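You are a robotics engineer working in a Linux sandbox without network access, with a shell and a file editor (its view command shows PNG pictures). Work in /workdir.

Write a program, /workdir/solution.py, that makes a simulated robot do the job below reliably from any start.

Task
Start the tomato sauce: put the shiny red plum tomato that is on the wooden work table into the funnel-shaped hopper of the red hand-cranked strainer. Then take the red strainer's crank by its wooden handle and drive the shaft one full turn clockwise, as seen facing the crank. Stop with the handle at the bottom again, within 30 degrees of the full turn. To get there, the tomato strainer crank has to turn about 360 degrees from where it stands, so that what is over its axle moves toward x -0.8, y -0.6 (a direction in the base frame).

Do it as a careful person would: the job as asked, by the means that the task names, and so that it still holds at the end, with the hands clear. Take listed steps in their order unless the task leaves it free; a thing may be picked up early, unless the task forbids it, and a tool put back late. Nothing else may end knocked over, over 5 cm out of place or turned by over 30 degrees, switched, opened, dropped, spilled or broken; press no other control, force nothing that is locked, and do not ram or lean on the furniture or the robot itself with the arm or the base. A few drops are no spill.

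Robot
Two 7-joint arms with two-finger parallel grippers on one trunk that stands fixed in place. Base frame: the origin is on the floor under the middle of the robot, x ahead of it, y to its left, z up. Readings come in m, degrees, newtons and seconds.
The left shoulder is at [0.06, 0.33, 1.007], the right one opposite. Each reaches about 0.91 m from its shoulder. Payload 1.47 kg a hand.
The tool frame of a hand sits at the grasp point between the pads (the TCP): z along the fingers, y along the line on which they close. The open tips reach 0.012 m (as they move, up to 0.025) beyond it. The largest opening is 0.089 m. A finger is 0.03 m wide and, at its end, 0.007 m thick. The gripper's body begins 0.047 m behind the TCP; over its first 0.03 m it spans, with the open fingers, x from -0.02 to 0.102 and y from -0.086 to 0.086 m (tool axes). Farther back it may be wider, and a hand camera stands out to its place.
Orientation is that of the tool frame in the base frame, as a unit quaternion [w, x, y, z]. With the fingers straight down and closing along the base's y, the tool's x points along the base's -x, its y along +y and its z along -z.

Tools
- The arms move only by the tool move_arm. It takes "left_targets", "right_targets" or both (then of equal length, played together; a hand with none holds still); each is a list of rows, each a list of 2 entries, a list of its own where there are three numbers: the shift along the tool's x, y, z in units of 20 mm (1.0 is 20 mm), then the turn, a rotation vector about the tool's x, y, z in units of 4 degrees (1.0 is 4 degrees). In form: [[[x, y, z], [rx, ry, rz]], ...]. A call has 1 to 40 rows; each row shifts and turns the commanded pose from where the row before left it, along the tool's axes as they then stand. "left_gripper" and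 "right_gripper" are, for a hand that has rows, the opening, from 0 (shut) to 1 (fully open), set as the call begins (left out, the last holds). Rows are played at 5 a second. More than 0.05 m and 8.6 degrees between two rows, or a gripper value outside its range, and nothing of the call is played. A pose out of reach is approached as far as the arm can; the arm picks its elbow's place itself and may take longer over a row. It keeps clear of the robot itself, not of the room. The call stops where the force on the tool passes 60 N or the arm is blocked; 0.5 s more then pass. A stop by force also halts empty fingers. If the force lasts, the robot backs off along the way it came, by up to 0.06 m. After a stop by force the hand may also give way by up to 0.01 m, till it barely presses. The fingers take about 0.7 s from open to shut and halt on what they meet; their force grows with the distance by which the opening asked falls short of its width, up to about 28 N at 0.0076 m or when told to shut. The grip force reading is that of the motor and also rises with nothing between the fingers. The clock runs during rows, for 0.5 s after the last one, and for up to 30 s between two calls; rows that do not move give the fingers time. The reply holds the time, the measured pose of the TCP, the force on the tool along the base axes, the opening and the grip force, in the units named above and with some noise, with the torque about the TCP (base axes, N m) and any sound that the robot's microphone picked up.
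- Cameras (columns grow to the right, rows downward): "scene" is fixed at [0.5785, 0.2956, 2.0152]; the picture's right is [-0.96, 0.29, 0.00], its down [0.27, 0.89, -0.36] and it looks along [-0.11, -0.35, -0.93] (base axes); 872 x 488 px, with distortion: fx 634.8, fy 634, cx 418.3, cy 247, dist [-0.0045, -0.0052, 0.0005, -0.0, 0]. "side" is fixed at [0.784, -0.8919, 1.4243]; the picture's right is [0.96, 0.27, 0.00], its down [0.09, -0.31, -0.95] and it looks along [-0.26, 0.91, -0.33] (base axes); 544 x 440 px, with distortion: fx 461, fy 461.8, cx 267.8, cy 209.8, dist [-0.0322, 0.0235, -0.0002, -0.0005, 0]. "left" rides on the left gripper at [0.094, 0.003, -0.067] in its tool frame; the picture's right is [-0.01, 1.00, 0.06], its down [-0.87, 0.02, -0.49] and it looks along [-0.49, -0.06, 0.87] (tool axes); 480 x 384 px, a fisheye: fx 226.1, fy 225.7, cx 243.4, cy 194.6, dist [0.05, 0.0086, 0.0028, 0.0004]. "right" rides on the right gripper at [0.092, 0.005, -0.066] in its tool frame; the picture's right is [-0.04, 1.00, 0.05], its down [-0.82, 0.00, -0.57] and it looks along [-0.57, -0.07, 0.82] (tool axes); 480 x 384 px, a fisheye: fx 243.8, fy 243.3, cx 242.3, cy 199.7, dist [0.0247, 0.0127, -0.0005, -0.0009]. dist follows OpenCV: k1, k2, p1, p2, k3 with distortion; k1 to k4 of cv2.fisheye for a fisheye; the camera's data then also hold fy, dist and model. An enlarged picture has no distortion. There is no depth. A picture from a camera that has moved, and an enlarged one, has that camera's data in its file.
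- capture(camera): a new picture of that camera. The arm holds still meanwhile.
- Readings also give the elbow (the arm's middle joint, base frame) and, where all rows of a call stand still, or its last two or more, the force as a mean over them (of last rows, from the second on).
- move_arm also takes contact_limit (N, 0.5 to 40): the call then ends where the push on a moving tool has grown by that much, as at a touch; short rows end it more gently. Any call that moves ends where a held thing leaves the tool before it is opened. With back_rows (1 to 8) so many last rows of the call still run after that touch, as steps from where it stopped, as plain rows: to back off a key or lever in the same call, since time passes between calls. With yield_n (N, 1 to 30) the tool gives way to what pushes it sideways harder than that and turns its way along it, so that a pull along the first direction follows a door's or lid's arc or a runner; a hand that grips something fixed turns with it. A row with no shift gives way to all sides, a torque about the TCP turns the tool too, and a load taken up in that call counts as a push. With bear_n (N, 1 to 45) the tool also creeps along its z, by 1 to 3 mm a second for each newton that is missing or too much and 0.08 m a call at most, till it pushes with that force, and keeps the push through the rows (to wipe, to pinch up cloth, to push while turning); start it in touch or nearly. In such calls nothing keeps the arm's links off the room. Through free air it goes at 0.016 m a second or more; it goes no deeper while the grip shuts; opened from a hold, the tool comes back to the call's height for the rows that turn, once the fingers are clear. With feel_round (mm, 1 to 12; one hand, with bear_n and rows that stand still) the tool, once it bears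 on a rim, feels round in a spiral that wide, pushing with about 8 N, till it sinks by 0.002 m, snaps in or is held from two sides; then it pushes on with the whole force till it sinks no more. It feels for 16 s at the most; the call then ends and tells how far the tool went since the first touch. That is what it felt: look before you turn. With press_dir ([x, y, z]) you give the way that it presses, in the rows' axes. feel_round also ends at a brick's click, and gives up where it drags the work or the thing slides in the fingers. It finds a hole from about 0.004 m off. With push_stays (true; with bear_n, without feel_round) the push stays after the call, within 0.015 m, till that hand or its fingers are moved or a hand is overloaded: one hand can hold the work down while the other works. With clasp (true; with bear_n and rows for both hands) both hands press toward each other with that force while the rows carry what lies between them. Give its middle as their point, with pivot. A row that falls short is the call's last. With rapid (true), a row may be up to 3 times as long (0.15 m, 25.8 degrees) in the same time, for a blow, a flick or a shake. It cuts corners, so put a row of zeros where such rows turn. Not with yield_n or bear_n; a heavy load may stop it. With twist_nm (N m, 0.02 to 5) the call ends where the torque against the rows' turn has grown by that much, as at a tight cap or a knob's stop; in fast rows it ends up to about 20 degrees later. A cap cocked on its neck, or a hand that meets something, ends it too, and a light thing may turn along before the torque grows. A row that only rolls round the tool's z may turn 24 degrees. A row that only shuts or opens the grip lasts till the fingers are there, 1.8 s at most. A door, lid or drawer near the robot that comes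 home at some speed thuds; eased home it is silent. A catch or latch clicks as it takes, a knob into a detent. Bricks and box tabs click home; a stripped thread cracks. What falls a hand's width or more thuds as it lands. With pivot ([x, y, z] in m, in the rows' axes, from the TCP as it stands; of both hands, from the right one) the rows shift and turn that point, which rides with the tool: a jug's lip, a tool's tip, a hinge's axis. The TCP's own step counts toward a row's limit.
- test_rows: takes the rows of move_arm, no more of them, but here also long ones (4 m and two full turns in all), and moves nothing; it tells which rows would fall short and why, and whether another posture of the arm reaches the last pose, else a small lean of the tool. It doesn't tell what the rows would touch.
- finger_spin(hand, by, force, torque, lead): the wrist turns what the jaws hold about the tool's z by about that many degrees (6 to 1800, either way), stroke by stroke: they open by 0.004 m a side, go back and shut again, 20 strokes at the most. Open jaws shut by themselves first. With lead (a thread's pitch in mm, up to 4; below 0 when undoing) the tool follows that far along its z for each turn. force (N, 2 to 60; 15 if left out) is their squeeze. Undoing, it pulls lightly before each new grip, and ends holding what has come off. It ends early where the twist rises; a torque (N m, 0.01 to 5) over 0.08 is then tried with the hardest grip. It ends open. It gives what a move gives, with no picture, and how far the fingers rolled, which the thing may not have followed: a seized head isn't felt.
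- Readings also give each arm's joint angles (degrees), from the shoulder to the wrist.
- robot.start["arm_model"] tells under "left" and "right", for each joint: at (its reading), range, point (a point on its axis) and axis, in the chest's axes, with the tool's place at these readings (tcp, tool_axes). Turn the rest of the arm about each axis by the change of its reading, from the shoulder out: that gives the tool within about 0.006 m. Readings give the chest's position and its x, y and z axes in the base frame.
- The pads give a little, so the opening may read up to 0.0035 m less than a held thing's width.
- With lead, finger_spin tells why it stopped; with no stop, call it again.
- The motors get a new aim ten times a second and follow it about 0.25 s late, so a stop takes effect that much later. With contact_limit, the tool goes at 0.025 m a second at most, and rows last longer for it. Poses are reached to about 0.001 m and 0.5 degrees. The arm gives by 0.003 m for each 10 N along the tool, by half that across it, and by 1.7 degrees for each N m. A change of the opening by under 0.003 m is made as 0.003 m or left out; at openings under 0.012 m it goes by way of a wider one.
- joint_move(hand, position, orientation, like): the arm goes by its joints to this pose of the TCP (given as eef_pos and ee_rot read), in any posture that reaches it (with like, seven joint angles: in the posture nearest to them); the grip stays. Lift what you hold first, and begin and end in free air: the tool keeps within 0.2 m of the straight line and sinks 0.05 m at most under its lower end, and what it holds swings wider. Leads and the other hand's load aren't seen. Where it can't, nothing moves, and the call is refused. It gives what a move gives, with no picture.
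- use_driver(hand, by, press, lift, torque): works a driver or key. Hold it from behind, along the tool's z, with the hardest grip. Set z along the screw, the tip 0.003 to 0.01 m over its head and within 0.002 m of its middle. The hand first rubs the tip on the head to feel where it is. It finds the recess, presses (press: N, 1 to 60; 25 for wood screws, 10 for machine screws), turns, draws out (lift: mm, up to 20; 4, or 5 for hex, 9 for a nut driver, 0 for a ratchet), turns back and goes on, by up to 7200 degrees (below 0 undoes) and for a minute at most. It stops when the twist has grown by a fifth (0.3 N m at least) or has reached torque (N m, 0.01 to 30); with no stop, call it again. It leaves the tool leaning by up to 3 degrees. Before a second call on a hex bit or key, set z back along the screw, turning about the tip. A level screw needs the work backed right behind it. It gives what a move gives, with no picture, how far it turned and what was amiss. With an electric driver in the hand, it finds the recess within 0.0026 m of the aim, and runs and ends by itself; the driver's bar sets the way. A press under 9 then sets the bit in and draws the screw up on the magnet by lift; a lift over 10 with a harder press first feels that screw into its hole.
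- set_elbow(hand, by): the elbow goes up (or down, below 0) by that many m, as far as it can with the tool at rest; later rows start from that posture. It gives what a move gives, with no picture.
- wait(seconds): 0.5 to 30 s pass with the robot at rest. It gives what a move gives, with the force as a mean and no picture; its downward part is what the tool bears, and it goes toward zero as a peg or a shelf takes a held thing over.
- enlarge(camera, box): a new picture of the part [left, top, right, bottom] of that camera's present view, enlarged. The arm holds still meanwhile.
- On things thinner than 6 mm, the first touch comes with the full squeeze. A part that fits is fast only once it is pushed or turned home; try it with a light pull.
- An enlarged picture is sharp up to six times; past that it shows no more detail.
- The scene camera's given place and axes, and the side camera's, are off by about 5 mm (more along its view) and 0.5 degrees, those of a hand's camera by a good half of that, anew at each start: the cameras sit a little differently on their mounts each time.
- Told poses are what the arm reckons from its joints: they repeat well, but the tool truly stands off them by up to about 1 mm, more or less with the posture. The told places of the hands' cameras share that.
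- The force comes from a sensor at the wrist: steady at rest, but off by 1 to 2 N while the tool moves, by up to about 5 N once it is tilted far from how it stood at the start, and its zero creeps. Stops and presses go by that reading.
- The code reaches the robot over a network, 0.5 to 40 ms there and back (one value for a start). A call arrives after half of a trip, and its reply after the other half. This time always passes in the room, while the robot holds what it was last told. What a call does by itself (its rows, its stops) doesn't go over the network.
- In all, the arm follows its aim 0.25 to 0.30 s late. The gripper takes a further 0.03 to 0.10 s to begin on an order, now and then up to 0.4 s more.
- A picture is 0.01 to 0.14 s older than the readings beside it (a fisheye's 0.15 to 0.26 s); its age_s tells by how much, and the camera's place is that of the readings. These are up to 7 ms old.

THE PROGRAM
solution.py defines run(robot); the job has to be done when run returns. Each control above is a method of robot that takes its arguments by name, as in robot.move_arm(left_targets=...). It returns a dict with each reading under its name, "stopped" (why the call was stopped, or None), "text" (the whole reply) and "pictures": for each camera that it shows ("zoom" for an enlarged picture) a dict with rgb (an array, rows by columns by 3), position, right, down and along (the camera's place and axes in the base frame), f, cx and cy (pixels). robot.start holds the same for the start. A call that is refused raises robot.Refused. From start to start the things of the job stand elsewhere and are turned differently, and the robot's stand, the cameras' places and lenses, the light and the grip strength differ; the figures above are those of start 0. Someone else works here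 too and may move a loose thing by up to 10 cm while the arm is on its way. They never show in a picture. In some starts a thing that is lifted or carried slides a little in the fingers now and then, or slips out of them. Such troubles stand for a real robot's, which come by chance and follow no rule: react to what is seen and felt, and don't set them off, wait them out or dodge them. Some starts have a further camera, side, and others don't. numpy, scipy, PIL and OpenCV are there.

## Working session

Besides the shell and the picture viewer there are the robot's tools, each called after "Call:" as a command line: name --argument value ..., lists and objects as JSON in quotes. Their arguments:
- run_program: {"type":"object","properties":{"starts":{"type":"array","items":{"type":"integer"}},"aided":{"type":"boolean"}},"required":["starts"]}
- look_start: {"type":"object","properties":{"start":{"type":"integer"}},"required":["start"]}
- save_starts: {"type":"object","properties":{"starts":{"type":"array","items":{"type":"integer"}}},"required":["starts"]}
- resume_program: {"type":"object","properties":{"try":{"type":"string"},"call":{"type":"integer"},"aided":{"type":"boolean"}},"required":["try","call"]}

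Start 0 reads:
t: 0.0
left_eef_pos: [0.2961, 0.1225, 1.3234]
left_ee_rot: [0.0, 0.0, 1.0, 0.0]
left_ft_force: [0.0, 0.0, 0.0]
left_torque: [0.0, 0.0, 0.0]
left_opening: 0.0888
left_grip_force: 0.1
left_joint angles: [40.7, -8.5, 0.5, 62.1, 0.1, 126.4, -138.7]
left_elbow: [0.066, 0.324, 1.3052]
right_eef_pos: [0.3017, -0.1078, 1.3236]
right_ee_rot: [0.0, 0.0, 1.0, 0.0]
right_ft_force: [0.0, 0.0, 0.0]
right_torque: [0.0, 0.0, 0.0]
right_opening: 0.0888
right_grip_force: 0.0
right_joint angles: [37.9, -5.6, 4.0, 59.0, 0.5, 126.6, -137.9]
right_elbow: [0.0759, -0.3129, 1.304]
chest position: [-0.0001, -0.0, 1.007]
chest axes: [[1.0, 0.0005, 0.0], [-0.0005, 1.0, 0.0], [0.0, 0.0, 1.0]]
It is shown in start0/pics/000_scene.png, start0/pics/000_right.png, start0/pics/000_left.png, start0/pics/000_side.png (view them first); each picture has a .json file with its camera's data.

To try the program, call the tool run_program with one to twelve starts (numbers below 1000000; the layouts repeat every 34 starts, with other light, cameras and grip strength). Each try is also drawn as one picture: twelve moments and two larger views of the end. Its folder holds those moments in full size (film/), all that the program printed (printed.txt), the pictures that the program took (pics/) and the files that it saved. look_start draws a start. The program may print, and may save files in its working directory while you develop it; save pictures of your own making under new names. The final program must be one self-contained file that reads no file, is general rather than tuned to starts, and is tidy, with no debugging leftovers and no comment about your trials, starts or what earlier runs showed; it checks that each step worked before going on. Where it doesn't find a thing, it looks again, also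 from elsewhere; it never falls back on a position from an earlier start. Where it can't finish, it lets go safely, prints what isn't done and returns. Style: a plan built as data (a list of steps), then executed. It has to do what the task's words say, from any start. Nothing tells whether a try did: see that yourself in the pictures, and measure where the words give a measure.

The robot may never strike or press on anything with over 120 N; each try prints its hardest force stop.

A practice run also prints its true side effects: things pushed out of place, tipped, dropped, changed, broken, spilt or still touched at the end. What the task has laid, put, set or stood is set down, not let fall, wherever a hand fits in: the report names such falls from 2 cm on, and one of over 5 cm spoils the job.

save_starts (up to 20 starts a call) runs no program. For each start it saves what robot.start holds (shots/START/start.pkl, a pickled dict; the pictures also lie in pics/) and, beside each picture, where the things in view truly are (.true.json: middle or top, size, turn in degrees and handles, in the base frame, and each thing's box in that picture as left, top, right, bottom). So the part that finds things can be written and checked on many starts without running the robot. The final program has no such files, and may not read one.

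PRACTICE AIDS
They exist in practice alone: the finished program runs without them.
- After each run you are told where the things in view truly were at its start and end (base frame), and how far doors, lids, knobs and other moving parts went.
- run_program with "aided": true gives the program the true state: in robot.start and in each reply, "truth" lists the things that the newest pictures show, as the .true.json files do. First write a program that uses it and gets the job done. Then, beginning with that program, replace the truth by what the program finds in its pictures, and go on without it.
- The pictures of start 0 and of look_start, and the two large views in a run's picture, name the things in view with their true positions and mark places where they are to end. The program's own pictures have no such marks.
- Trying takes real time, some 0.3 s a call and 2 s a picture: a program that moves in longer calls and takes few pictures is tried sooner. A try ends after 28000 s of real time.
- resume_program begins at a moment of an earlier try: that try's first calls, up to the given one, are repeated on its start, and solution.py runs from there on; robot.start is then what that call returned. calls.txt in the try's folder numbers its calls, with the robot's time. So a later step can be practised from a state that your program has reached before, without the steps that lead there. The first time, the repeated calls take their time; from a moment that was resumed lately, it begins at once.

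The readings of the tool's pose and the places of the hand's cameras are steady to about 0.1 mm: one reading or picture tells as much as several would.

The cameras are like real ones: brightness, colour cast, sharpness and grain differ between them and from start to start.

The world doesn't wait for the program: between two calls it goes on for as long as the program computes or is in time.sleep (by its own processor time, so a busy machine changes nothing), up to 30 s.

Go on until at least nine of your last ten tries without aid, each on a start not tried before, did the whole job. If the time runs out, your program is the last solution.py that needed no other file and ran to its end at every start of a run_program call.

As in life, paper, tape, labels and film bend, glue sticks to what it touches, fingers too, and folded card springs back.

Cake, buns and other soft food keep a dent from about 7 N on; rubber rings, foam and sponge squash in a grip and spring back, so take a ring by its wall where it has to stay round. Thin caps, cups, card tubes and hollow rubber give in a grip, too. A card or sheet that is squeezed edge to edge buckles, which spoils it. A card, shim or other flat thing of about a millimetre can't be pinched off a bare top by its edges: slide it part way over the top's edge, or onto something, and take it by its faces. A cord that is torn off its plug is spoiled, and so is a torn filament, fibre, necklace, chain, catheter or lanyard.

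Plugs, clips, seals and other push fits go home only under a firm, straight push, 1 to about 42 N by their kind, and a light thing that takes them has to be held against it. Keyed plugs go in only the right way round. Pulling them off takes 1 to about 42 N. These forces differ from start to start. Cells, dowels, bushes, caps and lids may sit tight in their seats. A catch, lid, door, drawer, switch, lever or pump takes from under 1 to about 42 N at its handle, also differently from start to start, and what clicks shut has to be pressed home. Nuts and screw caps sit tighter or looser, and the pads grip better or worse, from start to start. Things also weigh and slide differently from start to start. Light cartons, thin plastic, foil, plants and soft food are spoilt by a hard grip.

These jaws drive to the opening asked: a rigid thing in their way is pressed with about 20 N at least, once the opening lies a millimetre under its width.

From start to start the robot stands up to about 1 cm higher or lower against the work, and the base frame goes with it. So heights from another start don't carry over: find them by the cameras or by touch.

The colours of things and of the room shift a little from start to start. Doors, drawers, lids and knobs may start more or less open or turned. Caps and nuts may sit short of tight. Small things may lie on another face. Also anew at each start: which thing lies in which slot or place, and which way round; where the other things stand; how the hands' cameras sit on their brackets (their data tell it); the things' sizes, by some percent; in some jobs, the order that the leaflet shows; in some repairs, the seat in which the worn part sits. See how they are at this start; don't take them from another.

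```bash
cd /workdir && ls -laR . | head -50 && cat start0/pics/*.json
```

```text
.:
total 16
drwxr-xr-x  4 agent agent 4096 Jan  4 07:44 .
drwxr-xr-x 22 root  root  4096 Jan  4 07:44 ..
drwxr-xr-x  2 agent agent 4096 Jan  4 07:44 pics
drwxr-xr-x  3 agent agent 4096 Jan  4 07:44 start0

./pics:
total 8
drwxr-xr-x 2 agent agent 4096 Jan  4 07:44 .
drwxr-xr-x 4 agent agent 4096 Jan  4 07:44 ..

./start0:
total 12
drwxr-xr-x 3 agent agent 4096 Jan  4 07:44 .
drwxr-xr-x 4 agent agent 4096 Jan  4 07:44 ..
drwxr-xr-x 2 agent agent 4096 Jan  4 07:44 pics

./start0/pics:
total 1480
drwxr-xr-x 2 agent agent   4096 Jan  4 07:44 .
drwxr-xr-x 3 agent agent   4096 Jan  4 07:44 ..
-rw-r--r-- 1 agent agent    271 Jan  1  1970 000_left.json
-rw-r--r-- 1 agent agent 250616 Jan  1  1970 000_left.png
-rw-r--r-- 1 agent agent    277 Jan  1  1970 000_right.json
-rw-r--r-- 1 agent agent 282218 Jan  1  1970 000_right.png
-rw-r--r-- 1 agent agent    275 Jan  1  1970 000_scene.json
-rw-r--r-- 1 agent agent 583963 Jan  1  1970 000_scene.png
-rw-r--r-- 1 agent agent    277 Jan  1  1970 000_side.json
-rw-r--r-- 1 agent agent 365086 Jan  1  1970 000_side.png
{"position": [0.2024, 0.1269, 1.3903], "right": [0.0063, 0.9982, -0.0591], "down": [0.871, 0.0237, 0.4908], "along": [0.4913, -0.0546, -0.8692], "f": 226.1, "cx": 243.4, "cy": 194.6, "fy": 225.7, "dist": [0.05, 0.0086, 0.0028, 0.0004], "model": "fisheye", "age_s": 0.197}{"position": [0.2087, -0.1018, 1.3901], "right": [0.0416, 0.998, -0.0496], "down": [0.8199, -0.0057, 0.5725], "along": [0.5711, -0.0645, -0.8184], "f": 243.8, "cx": 242.3, "cy": 199.7, "fy": 243.3, "dist": [0.0247, 0.0127, -0.0005, -0.0009], "model": "fisheye", "age_s": 0.198}{"position": [0.5785, 0.2956, 2.0152], "right": [-0.9565, 0.2916, 0.0], "down": [0.2716, 0.8908, -0.3643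], "along": [-0.1062, -0.3485, -0.9313], "f": 634.8, "cx": 418.3, "cy": 247.0, "fy": 634.0, "dist": [-0.0045, -0.0052, 0.0005, -0.0, 0], "model": "radial", "age_s": 0.094}{"position": [0.784, -0.8919, 1.4243], "right": [0.9615, 0.2748, 0.0], "down": [0.0897, -0.3138, -0.9452], "along": [-0.2598, 0.9088, -0.3264], "f": 461.0, "cx": 267.8, "cy": 209.8, "fy": 461.8, "dist": [-0.0322, 0.0235, -0.0002, -0.0005, 0], "model": "radial", "age_s": 0.073}
```

View /workdir/start0/pics/000_scene.png

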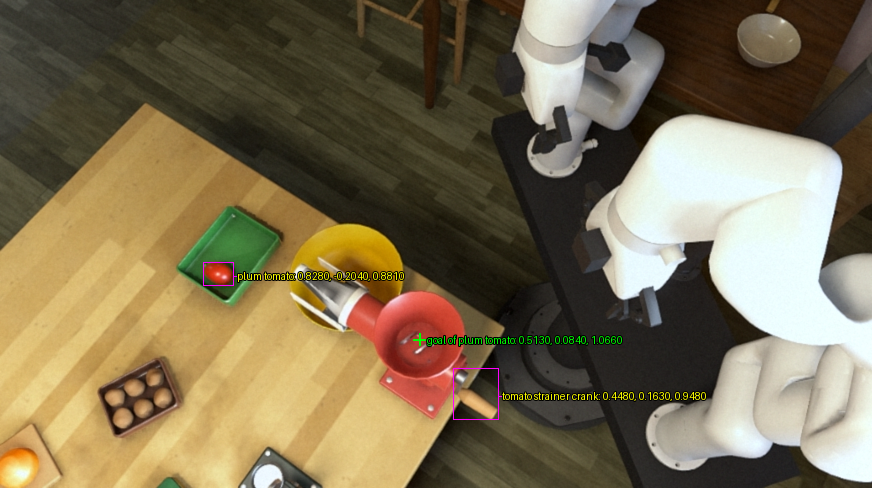

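View /workdir/start0/pics/000_side.png

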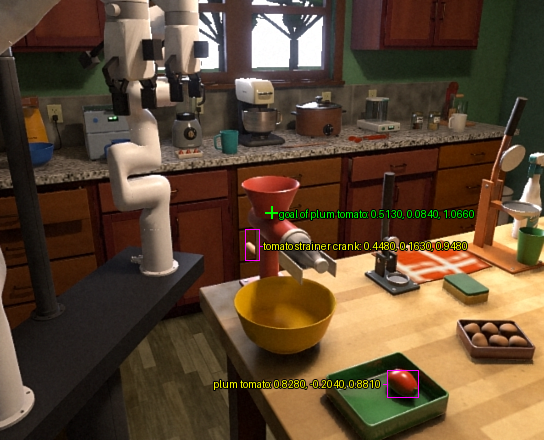

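View /workdir/start0/pics/000_left.png

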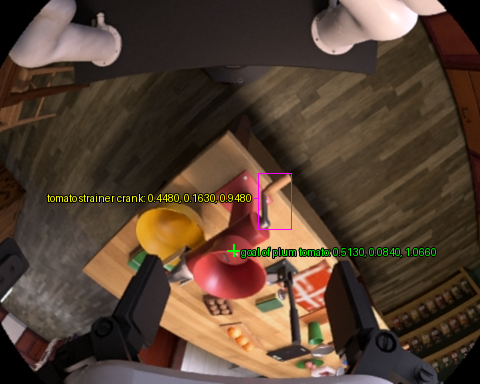

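View /workdir/start0/pics/000_right.png

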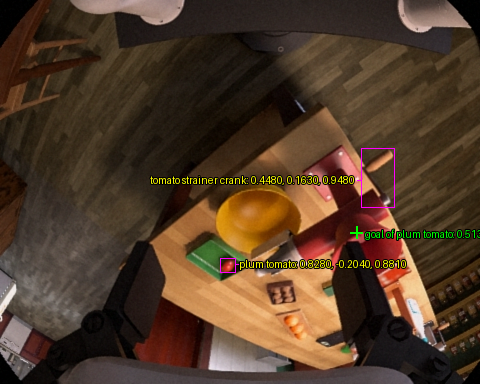

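Call:
save_starts --starts '[0,1,2,3,4,5,6,7,8,9,10,11,12,13,14,15,16,17,18,19]'

```text
shots/0: start.pkl, pics/000_scene.true.json, pics/000_right.true.json, pics/000_left.true.json, pics/000_side.true.json
shots/1: start.pkl, pics/000_scene.true.json, pics/000_right.true.json, pics/000_left.true.json, pics/000_side.true.json
shots/2: start.pkl, pics/000_scene.true.json, pics/000_right.true.json, pics/000_left.true.json, pics/000_side.true.json
shots/3: start.pkl, pics/000_scene.true.json, pics/000_right.true.json, pics/000_left.true.json, pics/000_side.true.json
shots/4: start.pkl, pics/000_scene.true.json, pics/000_right.true.json, pics/000_left.true.json, pics/000_side.true.json
shots/5: start.pkl, pics/000_scene.true.json, pics/000_right.true.json, pics/000_left.true.json, pics/000_side.true.json
shots/6: start.pkl, pics/000_scene.true.json, pics/000_right.true.json, pics/000_left.true.json, pics/000_side.true.json
shots/7: start.pkl, pics/000_scene.true.json, pics/000_right.true.json, pics/000_left.true.json, pics/000_side.true.json
shots/8: start.pkl, pics/000_scene.true.json, pics/000_right.true.json, pics/000_left.true.json, pics/000_side.true.json
shots/9: start.pkl, pics/000_scene.true.json, pics/000_right.true.json, pics/000_left.true.json, pics/000_side.true.json
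shots/10: start.pkl, pics/000_scene.true.json, pics/000_right.true.json, pics/000_left.true.json, pics/000_side.true.json
shots/11: start.pkl, pics/000_scene.true.json, pics/000_right.true.json, pics/000_left.true.json, pics/000_side.true.json
shots/12: start.pkl, pics/000_scene.true.json, pics/000_right.true.json, pics/000_left.true.json, pics/000_side.true.json
shots/13: start.pkl, pics/000_scene.true.json, pics/000_right.true.json, pics/000_left.true.json, pics/000_side.true.json
shots/14: start.pkl, pics/000_scene.true.json, pics/000_right.true.json, pics/000_left.true.json, pics/000_side.true.json
shots/15: start.pkl, pics/000_scene.true.json, pics/000_right.true.json, pics/000_left.true.json, pics/000_side.true.json
shots/16: start.pkl, pics/000_scene.true.json, pics/000_right.true.json, pics/000_left.true.json, pics/000_side.true.json
shots/17: start.pkl, pics/000_scene.true.json, pics/000_right.true.json, pics/000_left.true.json, pics/000_side.true.json
shots/18: start.pkl, pics/000_scene.true.json, pics/000_right.true.json, pics/000_left.true.json, pics/000_side.true.json
shots/19: start.pkl, pics/000_scene.true.json, pics/000_right.true.json, pics/000_left.true.json, pics/000_side.true.json
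```

```bash
cd /workdir && ls shots/0 shots/0/pics; cat shots/0/pics/*.true.json; echo; python -c "
import pickle
d=pickle.load(open('shots/0/start.pkl','rb'))
for k,v in d.items():
    if k!='pictures': print(k,':',v)
for k,v in d['pictures'].items(): print(k,{a:(b.shape if a=='rgb' else b) for a,b in v.items()})
"; nproc; python -V; pip list 2>/dev/null
```

```text
shots/0:
pics
start.pkl

shots/0/pics:
000_left.json
000_left.png
000_left.true.json
000_right.json
000_right.png
000_right.true.json
000_scene.json
000_scene.png
000_scene.true.json
000_side.json
000_side.png
000_side.true.json
{"time_s": 0.0, "things": [{"name": "plum tomato", "centre": [0.828, -0.204, 0.881], "size": [0.04, 0.058, 0.04], "yaw": -136.0, "tilt": 17, "foot_top_z": [0.852, 0.909]}, {"name": "tomato strainer hopper", "top": [0.513, 0.084, 1.066], "size": [0.08, 0.08], "yaw": 40.0}, {"name": "tomato strainer crank", "centre": [0.448, 0.163, 0.948], "handles": [[0.433, 0.18, 0.917]], "moves": "turns", "axis": [0.64, -0.77, 0.0], "pivot": [0.468, 0.138, 1.032], "now": 0.0, "shut_open": [0.0, 360.0], "box": [258, 173, 291, 229]}]}{"time_s": 0.0, "things": [{"name": "plum tomato", "centre": [0.828, -0.204, 0.881], "size": [0.04, 0.058, 0.04], "yaw": -136.0, "tilt": 17, "foot_top_z": [0.852, 0.909], "box": [220, 258, 235, 272]}, {"name": "tomato strainer hopper", "top": [0.513, 0.084, 1.066], "size": [0.08, 0.08], "yaw": 40.0}, {"name": "tomato strainer crank", "centre": [0.448, 0.163, 0.948], "handles": [[0.433, 0.18, 0.917]], "moves": "turns", "axis": [0.64, -0.77, 0.0], "pivot": [0.468, 0.138, 1.032], "now": 0.0, "shut_open": [0.0, 360.0], "box": [361, 148, 394, 207]}]}{"time_s": 0.0, "things": [{"name": "plum tomato", "centre": [0.828, -0.204, 0.881], "size": [0.04, 0.058, 0.04], "yaw": -136.0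, "tilt": 17, "foot_top_z": [0.852, 0.909], "box": [203, 262, 233, 285]}, {"name": "tomato strainer hopper", "top": [0.513, 0.084, 1.066], "size": [0.08, 0.08], "yaw": 40.0}, {"name": "tomato strainer crank", "centre": [0.448, 0.163, 0.948], "handles": [[0.433, 0.18, 0.917]], "moves": "turns", "axis": [0.64, -0.77, 0.0], "pivot": [0.468, 0.138, 1.032], "now": 0.0, "shut_open": [0.0, 360.0], "box": [453, 368, 498, 419]}]}{"time_s": 0.0, "things": [{"name": "plum tomato", "centre": [0.828, -0.204, 0.881], "size": [0.04, 0.058, 0.04], "yaw": -136.0, "tilt": 17, "foot_top_z": [0.852, 0.909], "box": [387, 370, 418, 397]}, {"name": "tomato strainer hopper", "top": [0.513, 0.084, 1.066], "size": [0.08, 0.08], "yaw": 40.0}, {"name": "tomato strainer crank", "centre": [0.448, 0.163, 0.948], "handles": [[0.433, 0.18, 0.917]], "moves": "turns", "axis": [0.64, -0.77, 0.0], "pivot": [0.468, 0.138, 1.032], "now": 0.0, "shut_open": [0.0, 360.0], "box": [245, 229, 259, 260]}]}
stopped : None
text : t: 0.0
left_eef_pos: [0.2961, 0.1225, 1.3234]
left_ee_rot: [0.0, 0.0, 1.0, 0.0]
left_ft_force: [0.0, 0.0, 0.0]
left_torque: [0.0, 0.0, 0.0]
left_opening: 0.0888
left_grip_force: 0.1
left_joint angles: [40.7, -8.5, 0.5, 62.1, 0.1, 126.4, -138.7]
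left_elbow: [0.066, 0.324, 1.3052]
right_eef_pos: [0.3017, -0.1078, 1.3236]
right_ee_rot: [0.0, 0.0, 1.0, 0.0]
right_ft_force: [0.0, 0.0, 0.0]
right_torque: [0.0, 0.0, 0.0]
right_opening: 0.0888
right_grip_force: 0.0
right_joint angles: [37.9, -5.6, 4.0, 59.0, 0.5, 126.6, -137.9]
right_elbow: [0.0759, -0.3129, 1.304]
chest position: [-0.0001, -0.0, 1.007]
chest axes: [[1.0, 0.0005, 0.0], [-0.0005, 1.0, 0.0], [0.0, 0.0, 1.0]]
t : 0.0
left_eef_pos : [0.2961, 0.1225, 1.3234]
left_ee_rot : [0.0, 0.0, 1.0, 0.0]
left_ft_force : [0.0, 0.0, 0.0]
left_torque : [0.0, 0.0, 0.0]
left_opening : 0.0888
left_grip_force : 0.1
left_joint angles : [40.7, -8.5, 0.5, 62.1, 0.1, 126.4, -138.7]
left_elbow : [0.066, 0.324, 1.3052]
right_eef_pos : [0.3017, -0.1078, 1.3236]
right_ee_rot : [0.0, 0.0, 1.0, 0.0]
right_ft_force : [0.0, 0.0, 0.0]
right_torque : [0.0, 0.0, 0.0]
right_opening : 0.0888
right_grip_force : 0.0
right_joint angles : [37.9, -5.6, 4.0, 59.0, 0.5, 126.6, -137.9]
right_elbow : [0.0759, -0.3129, 1.304]
chest position : [-0.0001, -0.0, 1.007]
chest axes : [[1.0, 0.0005, 0.0], [-0.0005, 1.0, 0.0], [0.0, 0.0, 1.0]]
arm_model : {'left': {'at': [40.65, -8.46, 0.54, 62.05, 0.12, 126.42, -138.73], 'range': [[-175.0, 175.0], [-116.0, 118.0], [-175.0, 175.0], [-3.0, 181.0], [-175.0, 175.0], [-95.0, 178.0], [-175.0, 175.0]], 'point': [[0.06, 0.33, 0.0], [0.06, 0.33, 0.0], [0.0273, 0.3581, 0.2898], [0.0664, 0.3239, 0.2975], [0.239, 0.1724, 0.5632], [0.239, 0.1724, 0.5632], [0.2961, 0.1223, 0.4662]], 'axis': [[0.0, 0.0, -1.0], [0.6514, 0.7587, 0.0], [0.1116, -0.0958, -0.9891], [0.6585, 0.7526, 0.0014], [-0.6052, 0.5306, -0.5935], [0.6594, 0.7518, -0.0003], [0.0004, 0.0, 1.0]], 'slides': [False, False, False, False, False, False, False], 'tcp': [0.296, 0.1223, 0.3164], 'tool_axes': [[-1.0, -0.0004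, 0.0004], [-0.0004, 1.0, 0.0], [-0.0004, 0.0, -1.0]]}, 'right': {'at': [37.89, -5.61, 3.96, 58.96, 0.48, 126.64, -137.87], 'range': [[-175.0, 175.0], [-116.0, 118.0], [-175.0, 175.0], [-3.0, 181.0], [-175.0, 175.0], [-95.0, 178.0], [-175.0, 175.0]], 'point': [[0.06, -0.33, 0.0], [0.06, -0.33, 0.0], [0.0374, -0.3476, 0.2916], [0.0763, -0.3127, 0.2967], [0.2454, -0.1589, 0.5633], [0.2454, -0.1589, 0.5633], [0.3018, -0.108, 0.4663]], 'axis': [[0.0, 0.0, 1.0], [-0.6142, 0.7892, 0.0], [-0.0772, -0.0601, 0.9952], [-0.667, 0.7451, -0.0068], [0.5952, 0.5382, 0.5968], [-0.6707, 0.7418, -0.0001], [0.0, -0.0001, -1.0]], 'slides': [False, False, False, False, False, False, False], 'tcp': [0.3018, -0.108, 0.3165], 'tool_axes': [[-1.0, 0.0001, 0.0], [0.0001, 1.0, -0.0001], [0.0, -0.0001, -1.0]]}}
scene {'position': array([0.5785, 0.2956, 2.0152]), 'right': array([-0.9565,  0.2916,  0.    ]), 'down': array([ 0.2716,  0.8908, -0.3643]), 'along': array([-0.1062, -0.3485, -0.9313]), 'f': 634.8, 'cx': 418.3, 'cy': 247.0, 'fy': 634.0, 'dist': array([-0.0045, -0.0052,  0.0005, -0.    ,  0.    ]), 'model': 'radial', 'age_s': 0.094, 'rgb': (488, 872, 3)}
right {'position': array([ 0.2087, -0.1018,  1.3901]), 'right': array([ 0.0416,  0.998 , -0.0496]), 'down': array([ 0.8199, -0.0057,  0.5725]), 'along': array([ 0.5711, -0.0645, -0.8184]), 'f': 243.8, 'cx': 242.3, 'cy': 199.7, 'fy': 243.3, 'dist': array([ 0.0247,  0.0127, -0.0005, -0.0009]), 'model': 'fisheye', 'age_s': 0.198, 'rgb': (384, 480, 3)}
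left {'position': array([0.2024, 0.1269, 1.3903]), 'right': array([ 0.0063,  0.9982, -0.0591]), 'down': array([0.871 , 0.0237, 0.4908]), 'along': array([ 0.4913, -0.0546, -0.8692]), 'f': 226.1, 'cx': 243.4, 'cy': 194.6, 'fy': 225.7, 'dist': array([0.05  , 0.0086, 0.0028, 0.0004]), 'model': 'fisheye', 'age_s': 0.197, 'rgb': (384, 480, 3)}
side {'position': array([ 0.784 , -0.8919,  1.4243]), 'right': array([0.9615, 0.2748, 0.    ]), 'down': array([ 0.0897, -0.3138, -0.9452]), 'along': array([-0.2598,  0.9088, -0.3264]), 'f': 461.0, 'cx': 267.8, 'cy': 209.8, 'fy': 461.8, 'dist': array([-0.0322,  0.0235, -0.0002, -0.0005,  0.    ]), 'model': 'radial', 'age_s': 0.073, 'rgb': (440, 544, 3)}
2
Python 3.13.15
```

```bash
cd /workdir && cat > summ.py <<'E'
import pickle,json,glob,sys,os
import numpy as np
def truth(s):
    T={}
    for f in glob.glob(f'shots/{s}/pics/*.true.json'):
        for t in json.load(open(f))['things']:
            T.setdefault(t['name'],t)
    return T
if __name__=='__main__':
  for s in sorted(int(x) for x in os.listdir('shots')):
    d=pickle.load(open(f'shots/{s}/start.pkl','rb'))
    T=truth(s)
    t=T.get('plum tomato',{});h=T['tomato strainer hopper'];c=T['tomato strainer crank']
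    print(s,list(d['pictures']),d['pictures']['scene']['position'],d['pictures']['scene']['rgb'].shape,d['left_eef_pos'],d['right_eef_pos'])
    print('   tom',t.get('centre'),t.get('size'),t.get('yaw'),t.get('tilt'),'| hop',h['top'],h['size'],h['yaw'],'| crank',c['pivot'],c['axis'],c['handles'],c['now'], [k for k in T if k not in('plum tomato','tomato strainer hopper','tomato strainer crank')])
E
python summ.py; python -c "
import cv2,scipy,numpy;print(cv2.__version__,scipy.__version__,numpy.__version__)
import numpy as np
for k in range(2):
  ims=[cv2.resize(cv2.imread(f'shots/{s}/pics/000_scene.png'),(654,366)) for s in range(k*9,k*9+9)]
  cv2.imwrite(f'pics/m{k}.png',np.vstack([np.hstack(ims[i*3:i*3+3]) for i in range(3)]))
"
```

```text
0 ['scene', 'right', 'left', 'side'] [0.5785 0.2956 2.0152] (488, 872, 3) [0.2961, 0.1225, 1.3234] [0.3017, -0.1078, 1.3236]
   tom [0.828, -0.204, 0.881] [0.04, 0.058, 0.04] -136.0 17 | hop [0.513, 0.084, 1.066] [0.08, 0.08] 40.0 | crank [0.468, 0.138, 1.032] [0.64, -0.77, 0.0] [[0.433, 0.18, 0.917]] 0.0 []
1 ['scene', 'right', 'left', 'side'] [ 0.3032 -0.0929  2.1123] (488, 872, 3) [0.2679, 0.1759, 1.3278] [0.3084, -0.0856, 1.3276]
   tom [0.847, -0.235, 0.884] [0.037, 0.054, 0.037] -141.0 17 | hop [0.48, 0.134, 1.07] [0.08, 0.08] 46.0 | crank [0.43, 0.183, 1.036] [0.71, -0.7, 0.0] [[0.391, 0.222, 0.921]] 0.0 []
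2 ['scene', 'right', 'left', 'side'] [ 0.1946 -0.1754  2.0076] (488, 872, 3) [0.2502, 0.1988, 1.3212] [0.3119, -0.0735, 1.3215]
   tom [0.742, -0.082, 0.878] [0.039, 0.057, 0.039] -126.0 17 | hop [0.466, 0.164, 1.064] [0.08, 0.08] 49.0 | crank [0.413, 0.21, 1.03] [0.75, -0.66, 0.0] [[0.372, 0.246, 0.915]] 0.0 []
3 ['scene', 'right', 'left', 'side'] [ 0.309  -0.1812  2.092 ] (488, 872, 3) [0.2922, 0.1324, 1.3249] [0.2954, -0.1241, 1.3244]
   tom [0.802, -0.24, 0.882] [0.043, 0.062, 0.043] -145.0 17 | hop [0.47, 0.123, 1.067] [0.08, 0.08] 44.0 | crank [0.422, 0.173, 1.033] [0.69, -0.72, 0.0] [[0.384, 0.213, 0.918]] 0.0 []
4 ['scene', 'right', 'left', 'side'] [ 0.2923 -0.1034  2.049 ] (488, 872, 3) [0.2701, 0.172, 1.3464] [0.3148, -0.0594, 1.3214]
   tom [0.73, -0.159, 0.877] [0.039, 0.056, 0.039] -132.0 20 | hop [0.471, 0.114, 1.064] [0.08, 0.08] 46.0 | crank [0.421, 0.163, 1.029] [0.71, -0.7, 0.0] [[0.382, 0.202, 0.914]] 0.0 []
5 ['scene', 'right', 'left', 'side'] [0.2025 0.0718 2.1037] (488, 872, 3) [0.327, 0.3302, 1.2294] [0.2052, -0.2456, 1.3214]
   tom [0.729, -0.556, 0.878] [0.04, 0.058, 0.04] -145.0 17 | hop [0.373, -0.103, 1.064] [0.08, 0.08] 38.0 | crank [0.329, -0.048, 1.03] [0.62, -0.79, 0.0] [[0.295, -0.005, 0.915]] 0.0 []
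6 ['scene', 'right', 'left', 'side'] [ 0.3879 -0.2398  2.1258] (488, 872, 3) [0.28, 0.157, 1.3358] [0.2994, -0.1135, 1.3362]
   tom [0.826, -0.284, 0.894] [0.042, 0.061, 0.042] -133.0 17 | hop [0.473, 0.094, 1.079] [0.08, 0.08] 41.0 | crank [0.427, 0.148, 1.045] [0.65, -0.76, 0.0] [[0.392, 0.189, 0.93]] 0.0 []
7 ['scene', 'right', 'left', 'side'] [ 0.7122 -0.0744  2.1053] (488, 872, 3) [0.2202, 0.2325, 1.3353] [0.3271, -0.3301, 1.2296]
   tom [0.76, 0.487, 0.892] [0.04, 0.058, 0.04] -47.0 17 | hop [0.459, 0.186, 1.078] [0.08, 0.08] 128.0 | crank [0.404, 0.143, 1.044] [0.79, 0.62, 0.0] [[0.361, 0.109, 0.929]] 0.0 ['nutcracker lever']
8 ['scene', 'right', 'left', 'side'] [ 0.1846 -0.0082  2.0213] (488, 872, 3) [0.2856, 0.145, 1.3231] [0.2852, -0.1456, 1.3234]
   tom [0.766, -0.199, 0.881] [0.04, 0.059, 0.04] -140.0 17 | hop [0.519, 0.058, 1.066] [0.08, 0.08] 43.0 | crank [0.471, 0.109, 1.032] [0.68, -0.73, 0.0] [[0.434, 0.15, 0.917]] 0.0 []
9 ['scene', 'right', 'left', 'side'] [ 0.3153 -0.158   2.1443] (488, 872, 3) [0.2853, 0.1452, 1.335] [0.2921, -0.1318, 1.3336]
   tom [0.904, -0.335, 0.891] [0.039, 0.057, 0.039] -134.0 17 | hop [0.508, 0.083, 1.077] [0.08, 0.08] 44.0 | crank [0.46, 0.134, 1.043] [0.69, -0.72, 0.0] [[0.422, 0.173, 0.928]] 0.0 []
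10 ['scene', 'right', 'left', 'side'] [0.8177 0.1964 2.0251] (488, 872, 3) [0.2695, 0.1736, 1.3393] [0.3052, -0.0981, 1.3177]
   tom [0.88, -0.165, 0.876] [0.043, 0.062, 0.043] -130.0 17 | hop [0.523, 0.154, 1.061] [0.08, 0.08] 50.0 | crank [0.47, 0.2, 1.027] [0.76, -0.64, 0.0] [[0.427, 0.235, 0.912]] 0.0 []
11 ['scene', 'right', 'left', 'side'] [ 0.2069 -0.0503  2.0761] (488, 872, 3) [0.2649, 0.1801, 1.3323] [0.3095, -0.083, 1.3318]
   tom [0.902, -0.183, 0.889] [0.04, 0.058, 0.04] -127.0 17 | hop [0.52, 0.167, 1.074] [0.08, 0.08] 50.0 | crank [0.466, 0.212, 1.04] [0.77, -0.64, 0.0] [[0.424, 0.247, 0.925]] 0.0 []
12 ['scene', 'right', 'left', 'side'] [0.4881 0.0719 2.1945] (488, 872, 3) [0.3267, 0.3299, 1.2296] [0.201, -0.2498, 1.3243]
   tom [0.407, -0.791, 0.882] [0.042, 0.061, 0.042] -173.0 17 | hop [0.436, -0.273, 1.067] [0.08, 0.08] -1.0 | crank [0.437, -0.203, 1.033] [-0.01, -1.0, 0.0] [[0.438, -0.148, 0.918]] 0.0 []
13 ['scene', 'right', 'left', 'side'] [ 0.1841 -0.2327  2.2317] (488, 872, 3) [0.3271, 0.3295, 1.2293] [0.2211, -0.2323, 1.3197]
   tom [0.509, -0.748, 0.878] [0.043, 0.062, 0.043] -175.0 17 | hop [0.464, -0.241, 1.062] [0.08, 0.08] 7.0 | crank [0.455, -0.171, 1.028] [0.12, -0.99, 0.0] [[0.449, -0.117, 0.913]] 0.0 []
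14 ['scene', 'right', 'left', 'side'] [ 0.1387 -0.3197  2.2828] (488, 872, 3) [0.3266, 0.3298, 1.3178] [0.2301, -0.317, 1.3174]
   tom [0.374, -0.89, 0.874] [0.04, 0.058, 0.04] 180.0 17 | hop [0.428, -0.272, 1.06] [0.08, 0.08] -2.0 | crank [0.43, -0.202, 1.026] [-0.04, -1.0, 0.0] [[0.432, -0.147, 0.911]] 0.0 []
15 ['scene', 'right', 'left', 'side'] [0.3055 0.3205 2.0358] (488, 872, 3) [0.261, 0.1854, 1.327] [0.3138, -0.0662, 1.3266]
   tom [0.831, -0.14, 0.883] [0.038, 0.056, 0.038] -134.0 17 | hop [0.473, 0.181, 1.069] [0.08, 0.08] 51.0 | crank [0.419, 0.225, 1.035] [0.77, -0.63, 0.0] [[0.376, 0.26, 0.92]] 0.0 []
16 ['scene', 'right', 'left', 'side'] [ 0.2255 -0.3038  2.2126] (488, 872, 3) [0.3274, 0.33, 1.2291] [0.152, -0.6085, 1.3343]
   tom [0.521, -0.663, 0.892] [0.042, 0.061, 0.042] -175.0 17 | hop [0.466, -0.217, 1.077] [0.08, 0.08] 1.0 | crank [0.465, -0.147, 1.043] [0.02, -1.0, 0.0] [[0.463, -0.092, 0.928]] 0.0 []
17 ['scene', 'right', 'left', 'side'] [ 0.297  -0.2796  2.181 ] (488, 872, 3) [0.2953, 0.1239, 1.3258] [0.2689, -0.5359, 1.3255]
   tom [0.883, -0.323, 0.884] [0.042, 0.061, 0.042] -133.0 17 | hop [0.515, 0.065, 1.068] [0.08, 0.08] 43.0 | crank [0.467, 0.116, 1.034] [0.68, -0.73, 0.0] [[0.43, 0.156, 0.919]] 0.0 []
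18 ['scene', 'right', 'left', 'side'] [ 0.2508 -0.0386  2.0497] (488, 872, 3) [0.2605, 0.1869, 1.329] [0.3084, -0.0855, 1.3283]
   tom [0.745, -0.113, 0.885] [0.038, 0.054, 0.038] -134.0 17 | hop [0.477, 0.13, 1.071] [0.08, 0.08] 47.0 | crank [0.426, 0.178, 1.037] [0.74, -0.68, 0.0] [[0.385, 0.215, 0.922]] 0.0 []
19 ['scene', 'right', 'left', 'side'] [ 0.6911 -0.0556  2.0931] (488, 872, 3) [0.3265, 0.3306, 1.2295] [0.2263, -0.2272, 1.3176]
   tom [0.542, -0.547, 0.875] [0.04, 0.057, 0.04] -175.0 17 | hop [0.478, -0.187, 1.061] [0.08, 0.08] 7.0 | crank [0.47, -0.118, 1.027] [0.12, -0.99, 0.0] [[0.463, -0.063, 0.912]] 0.0 []
4.12.0 1.16.1 2.3.5
```

View /workdir/pics/m0.png

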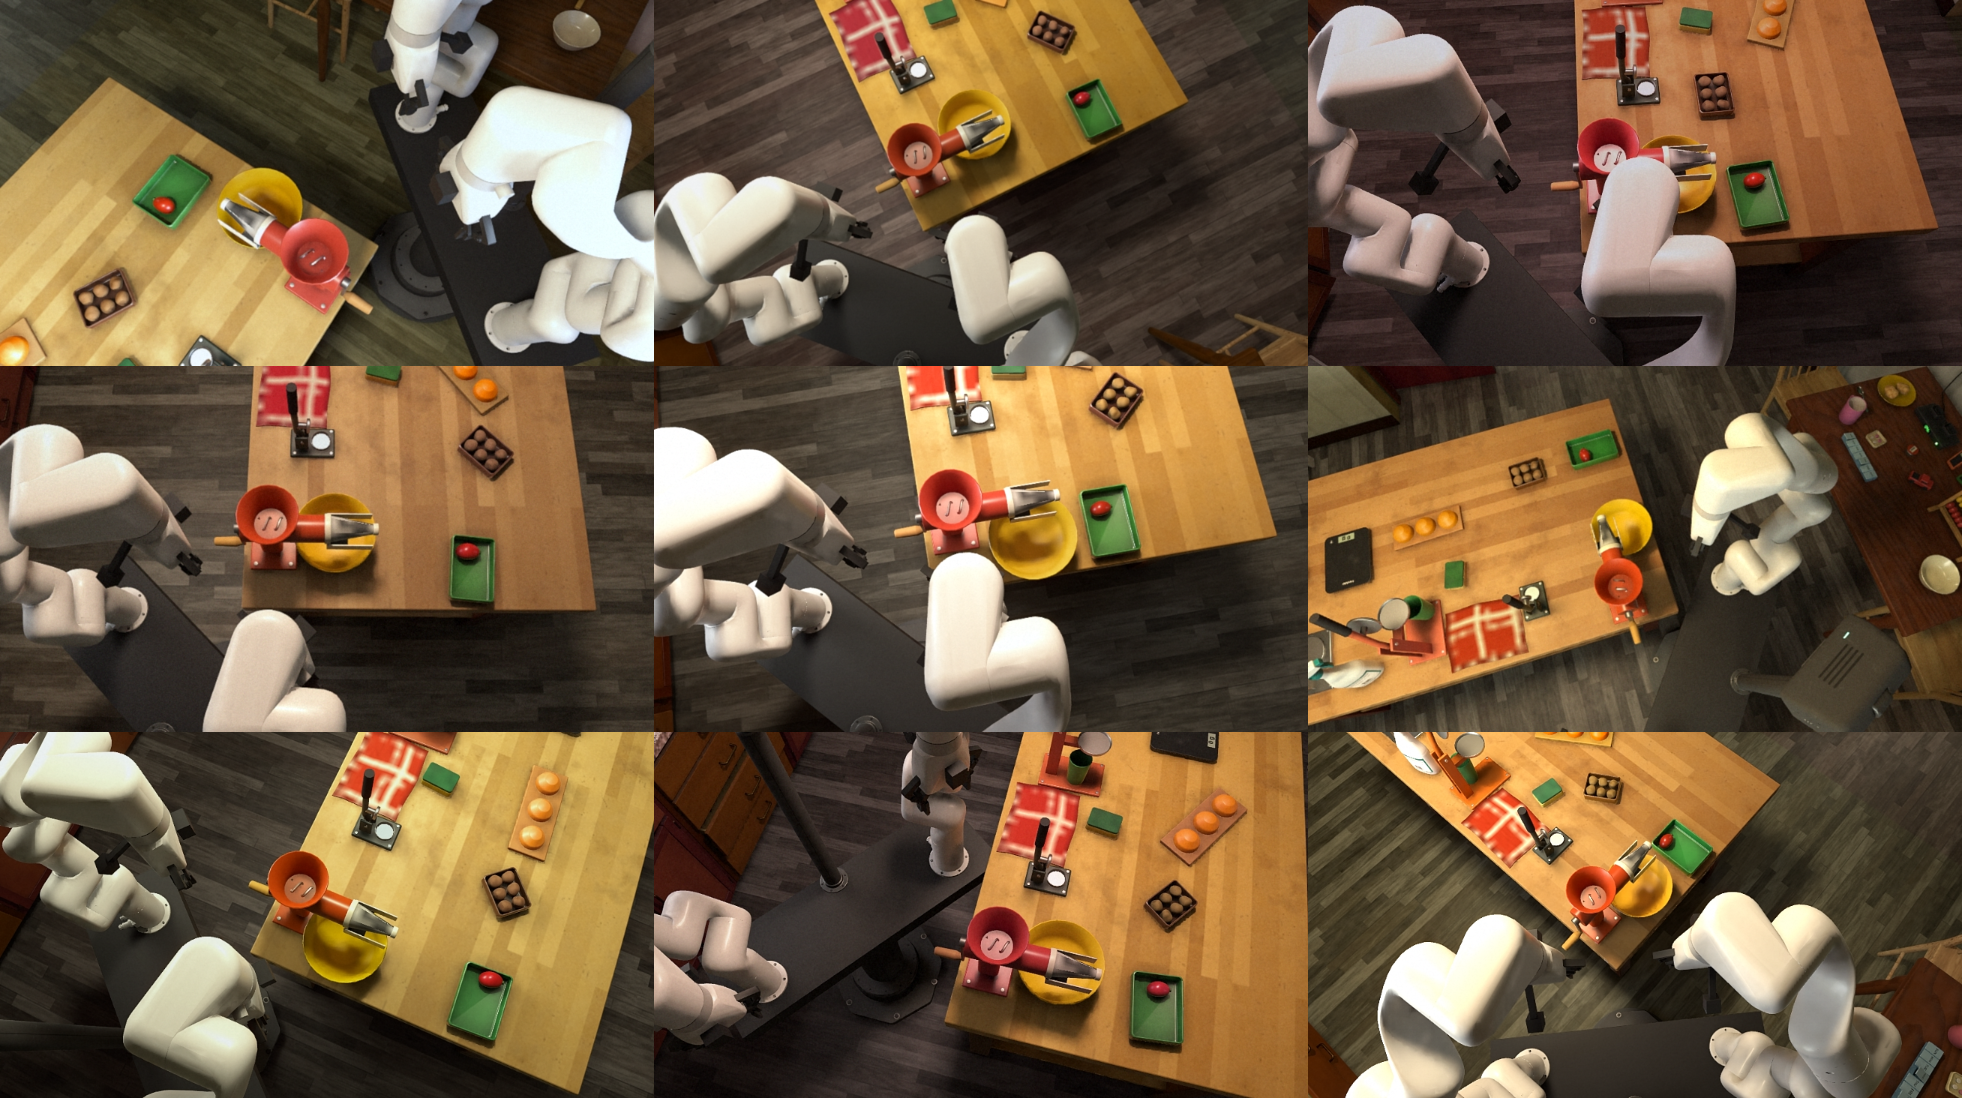

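View /workdir/pics/m1.png

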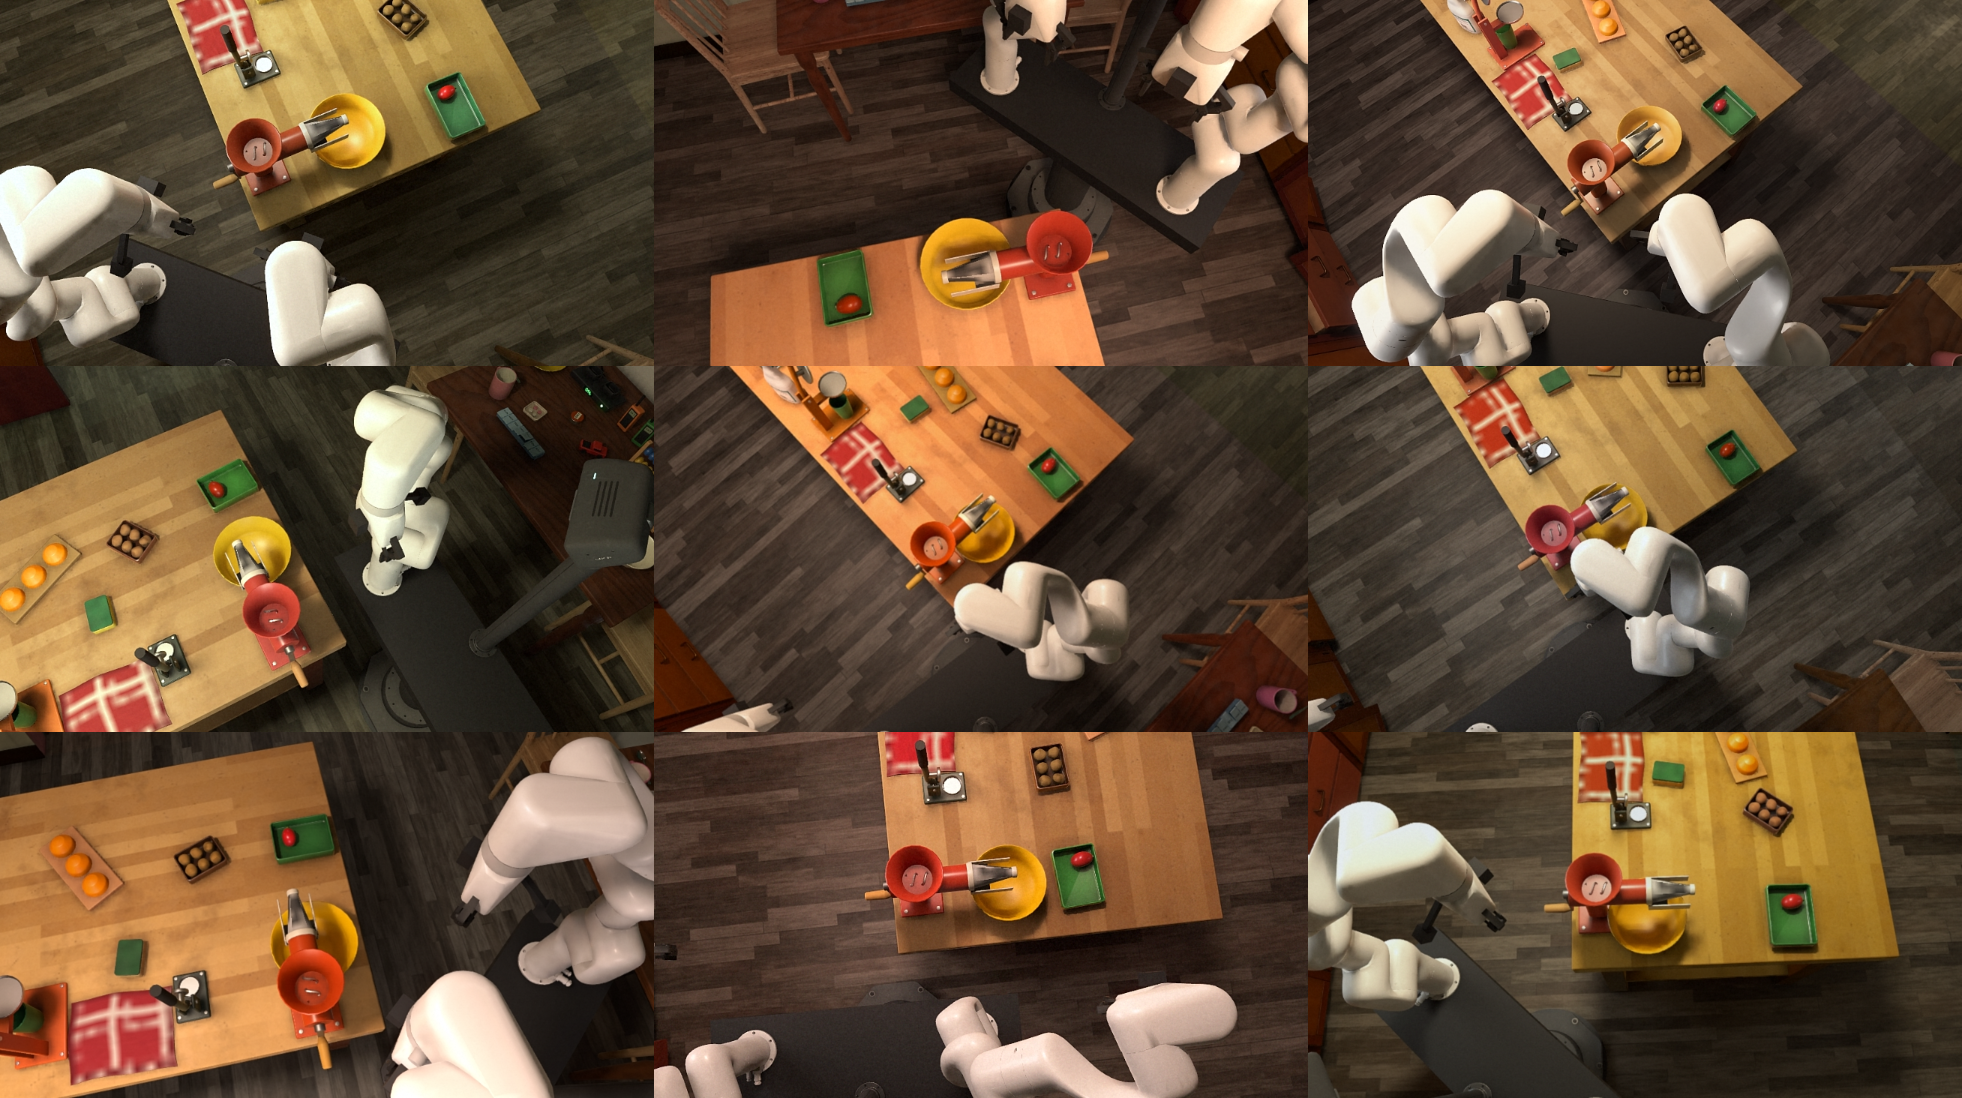

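Call:
save_starts --starts '[20,21,22,23,24,25,26,27,28,29,30,31,32,33,34,35,36,37,38,39]'

```text
shots/20: start.pkl, pics/000_scene.true.json, pics/000_right.true.json, pics/000_left.true.json, pics/000_side.true.json
shots/21: start.pkl, pics/000_scene.true.json, pics/000_right.true.json, pics/000_left.true.json, pics/000_side.true.json
shots/22: start.pkl, pics/000_scene.true.json, pics/000_right.true.json, pics/000_left.true.json, pics/000_side.true.json
shots/23: start.pkl, pics/000_scene.true.json, pics/000_right.true.json, pics/000_left.true.json, pics/000_side.true.json
shots/24: start.pkl, pics/000_scene.true.json, pics/000_right.true.json, pics/000_left.true.json, pics/000_side.true.json
shots/25: start.pkl, pics/000_scene.true.json, pics/000_right.true.json, pics/000_left.true.json, pics/000_side.true.json
shots/26: start.pkl, pics/000_scene.true.json, pics/000_right.true.json, pics/000_left.true.json, pics/000_side.true.json
shots/27: start.pkl, pics/000_scene.true.json, pics/000_right.true.json, pics/000_left.true.json, pics/000_side.true.json
shots/28: start.pkl, pics/000_scene.true.json, pics/000_right.true.json, pics/000_left.true.json, pics/000_side.true.json
shots/29: start.pkl, pics/000_scene.true.json, pics/000_right.true.json, pics/000_left.true.json, pics/000_side.true.json
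shots/30: start.pkl, pics/000_scene.true.json, pics/000_right.true.json, pics/000_left.true.json, pics/000_side.true.json
shots/31: start.pkl, pics/000_scene.true.json, pics/000_right.true.json, pics/000_left.true.json, pics/000_side.true.json
shots/32: start.pkl, pics/000_scene.true.json, pics/000_right.true.json, pics/000_left.true.json, pics/000_side.true.json
shots/33: start.pkl, pics/000_scene.true.json, pics/000_right.true.json, pics/000_left.true.json, pics/000_side.true.json
shots/34: start.pkl, pics/000_scene.true.json, pics/000_right.true.json, pics/000_left.true.json, pics/000_side.true.json
shots/35: start.pkl, pics/000_scene.true.json, pics/000_right.true.json, pics/000_left.true.json, pics/000_side.true.json
shots/36: start.pkl, pics/000_scene.true.json, pics/000_right.true.json, pics/000_left.true.json, pics/000_side.true.json
shots/37: start.pkl, pics/000_scene.true.json, pics/000_right.true.json, pics/000_left.true.json, pics/000_side.true.json
shots/38: start.pkl, pics/000_scene.true.json, pics/000_right.true.json, pics/000_left.true.json, pics/000_side.true.json
shots/39: start.pkl, pics/000_scene.true.json, pics/000_right.true.json, pics/000_left.true.json, pics/000_side.true.json
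```

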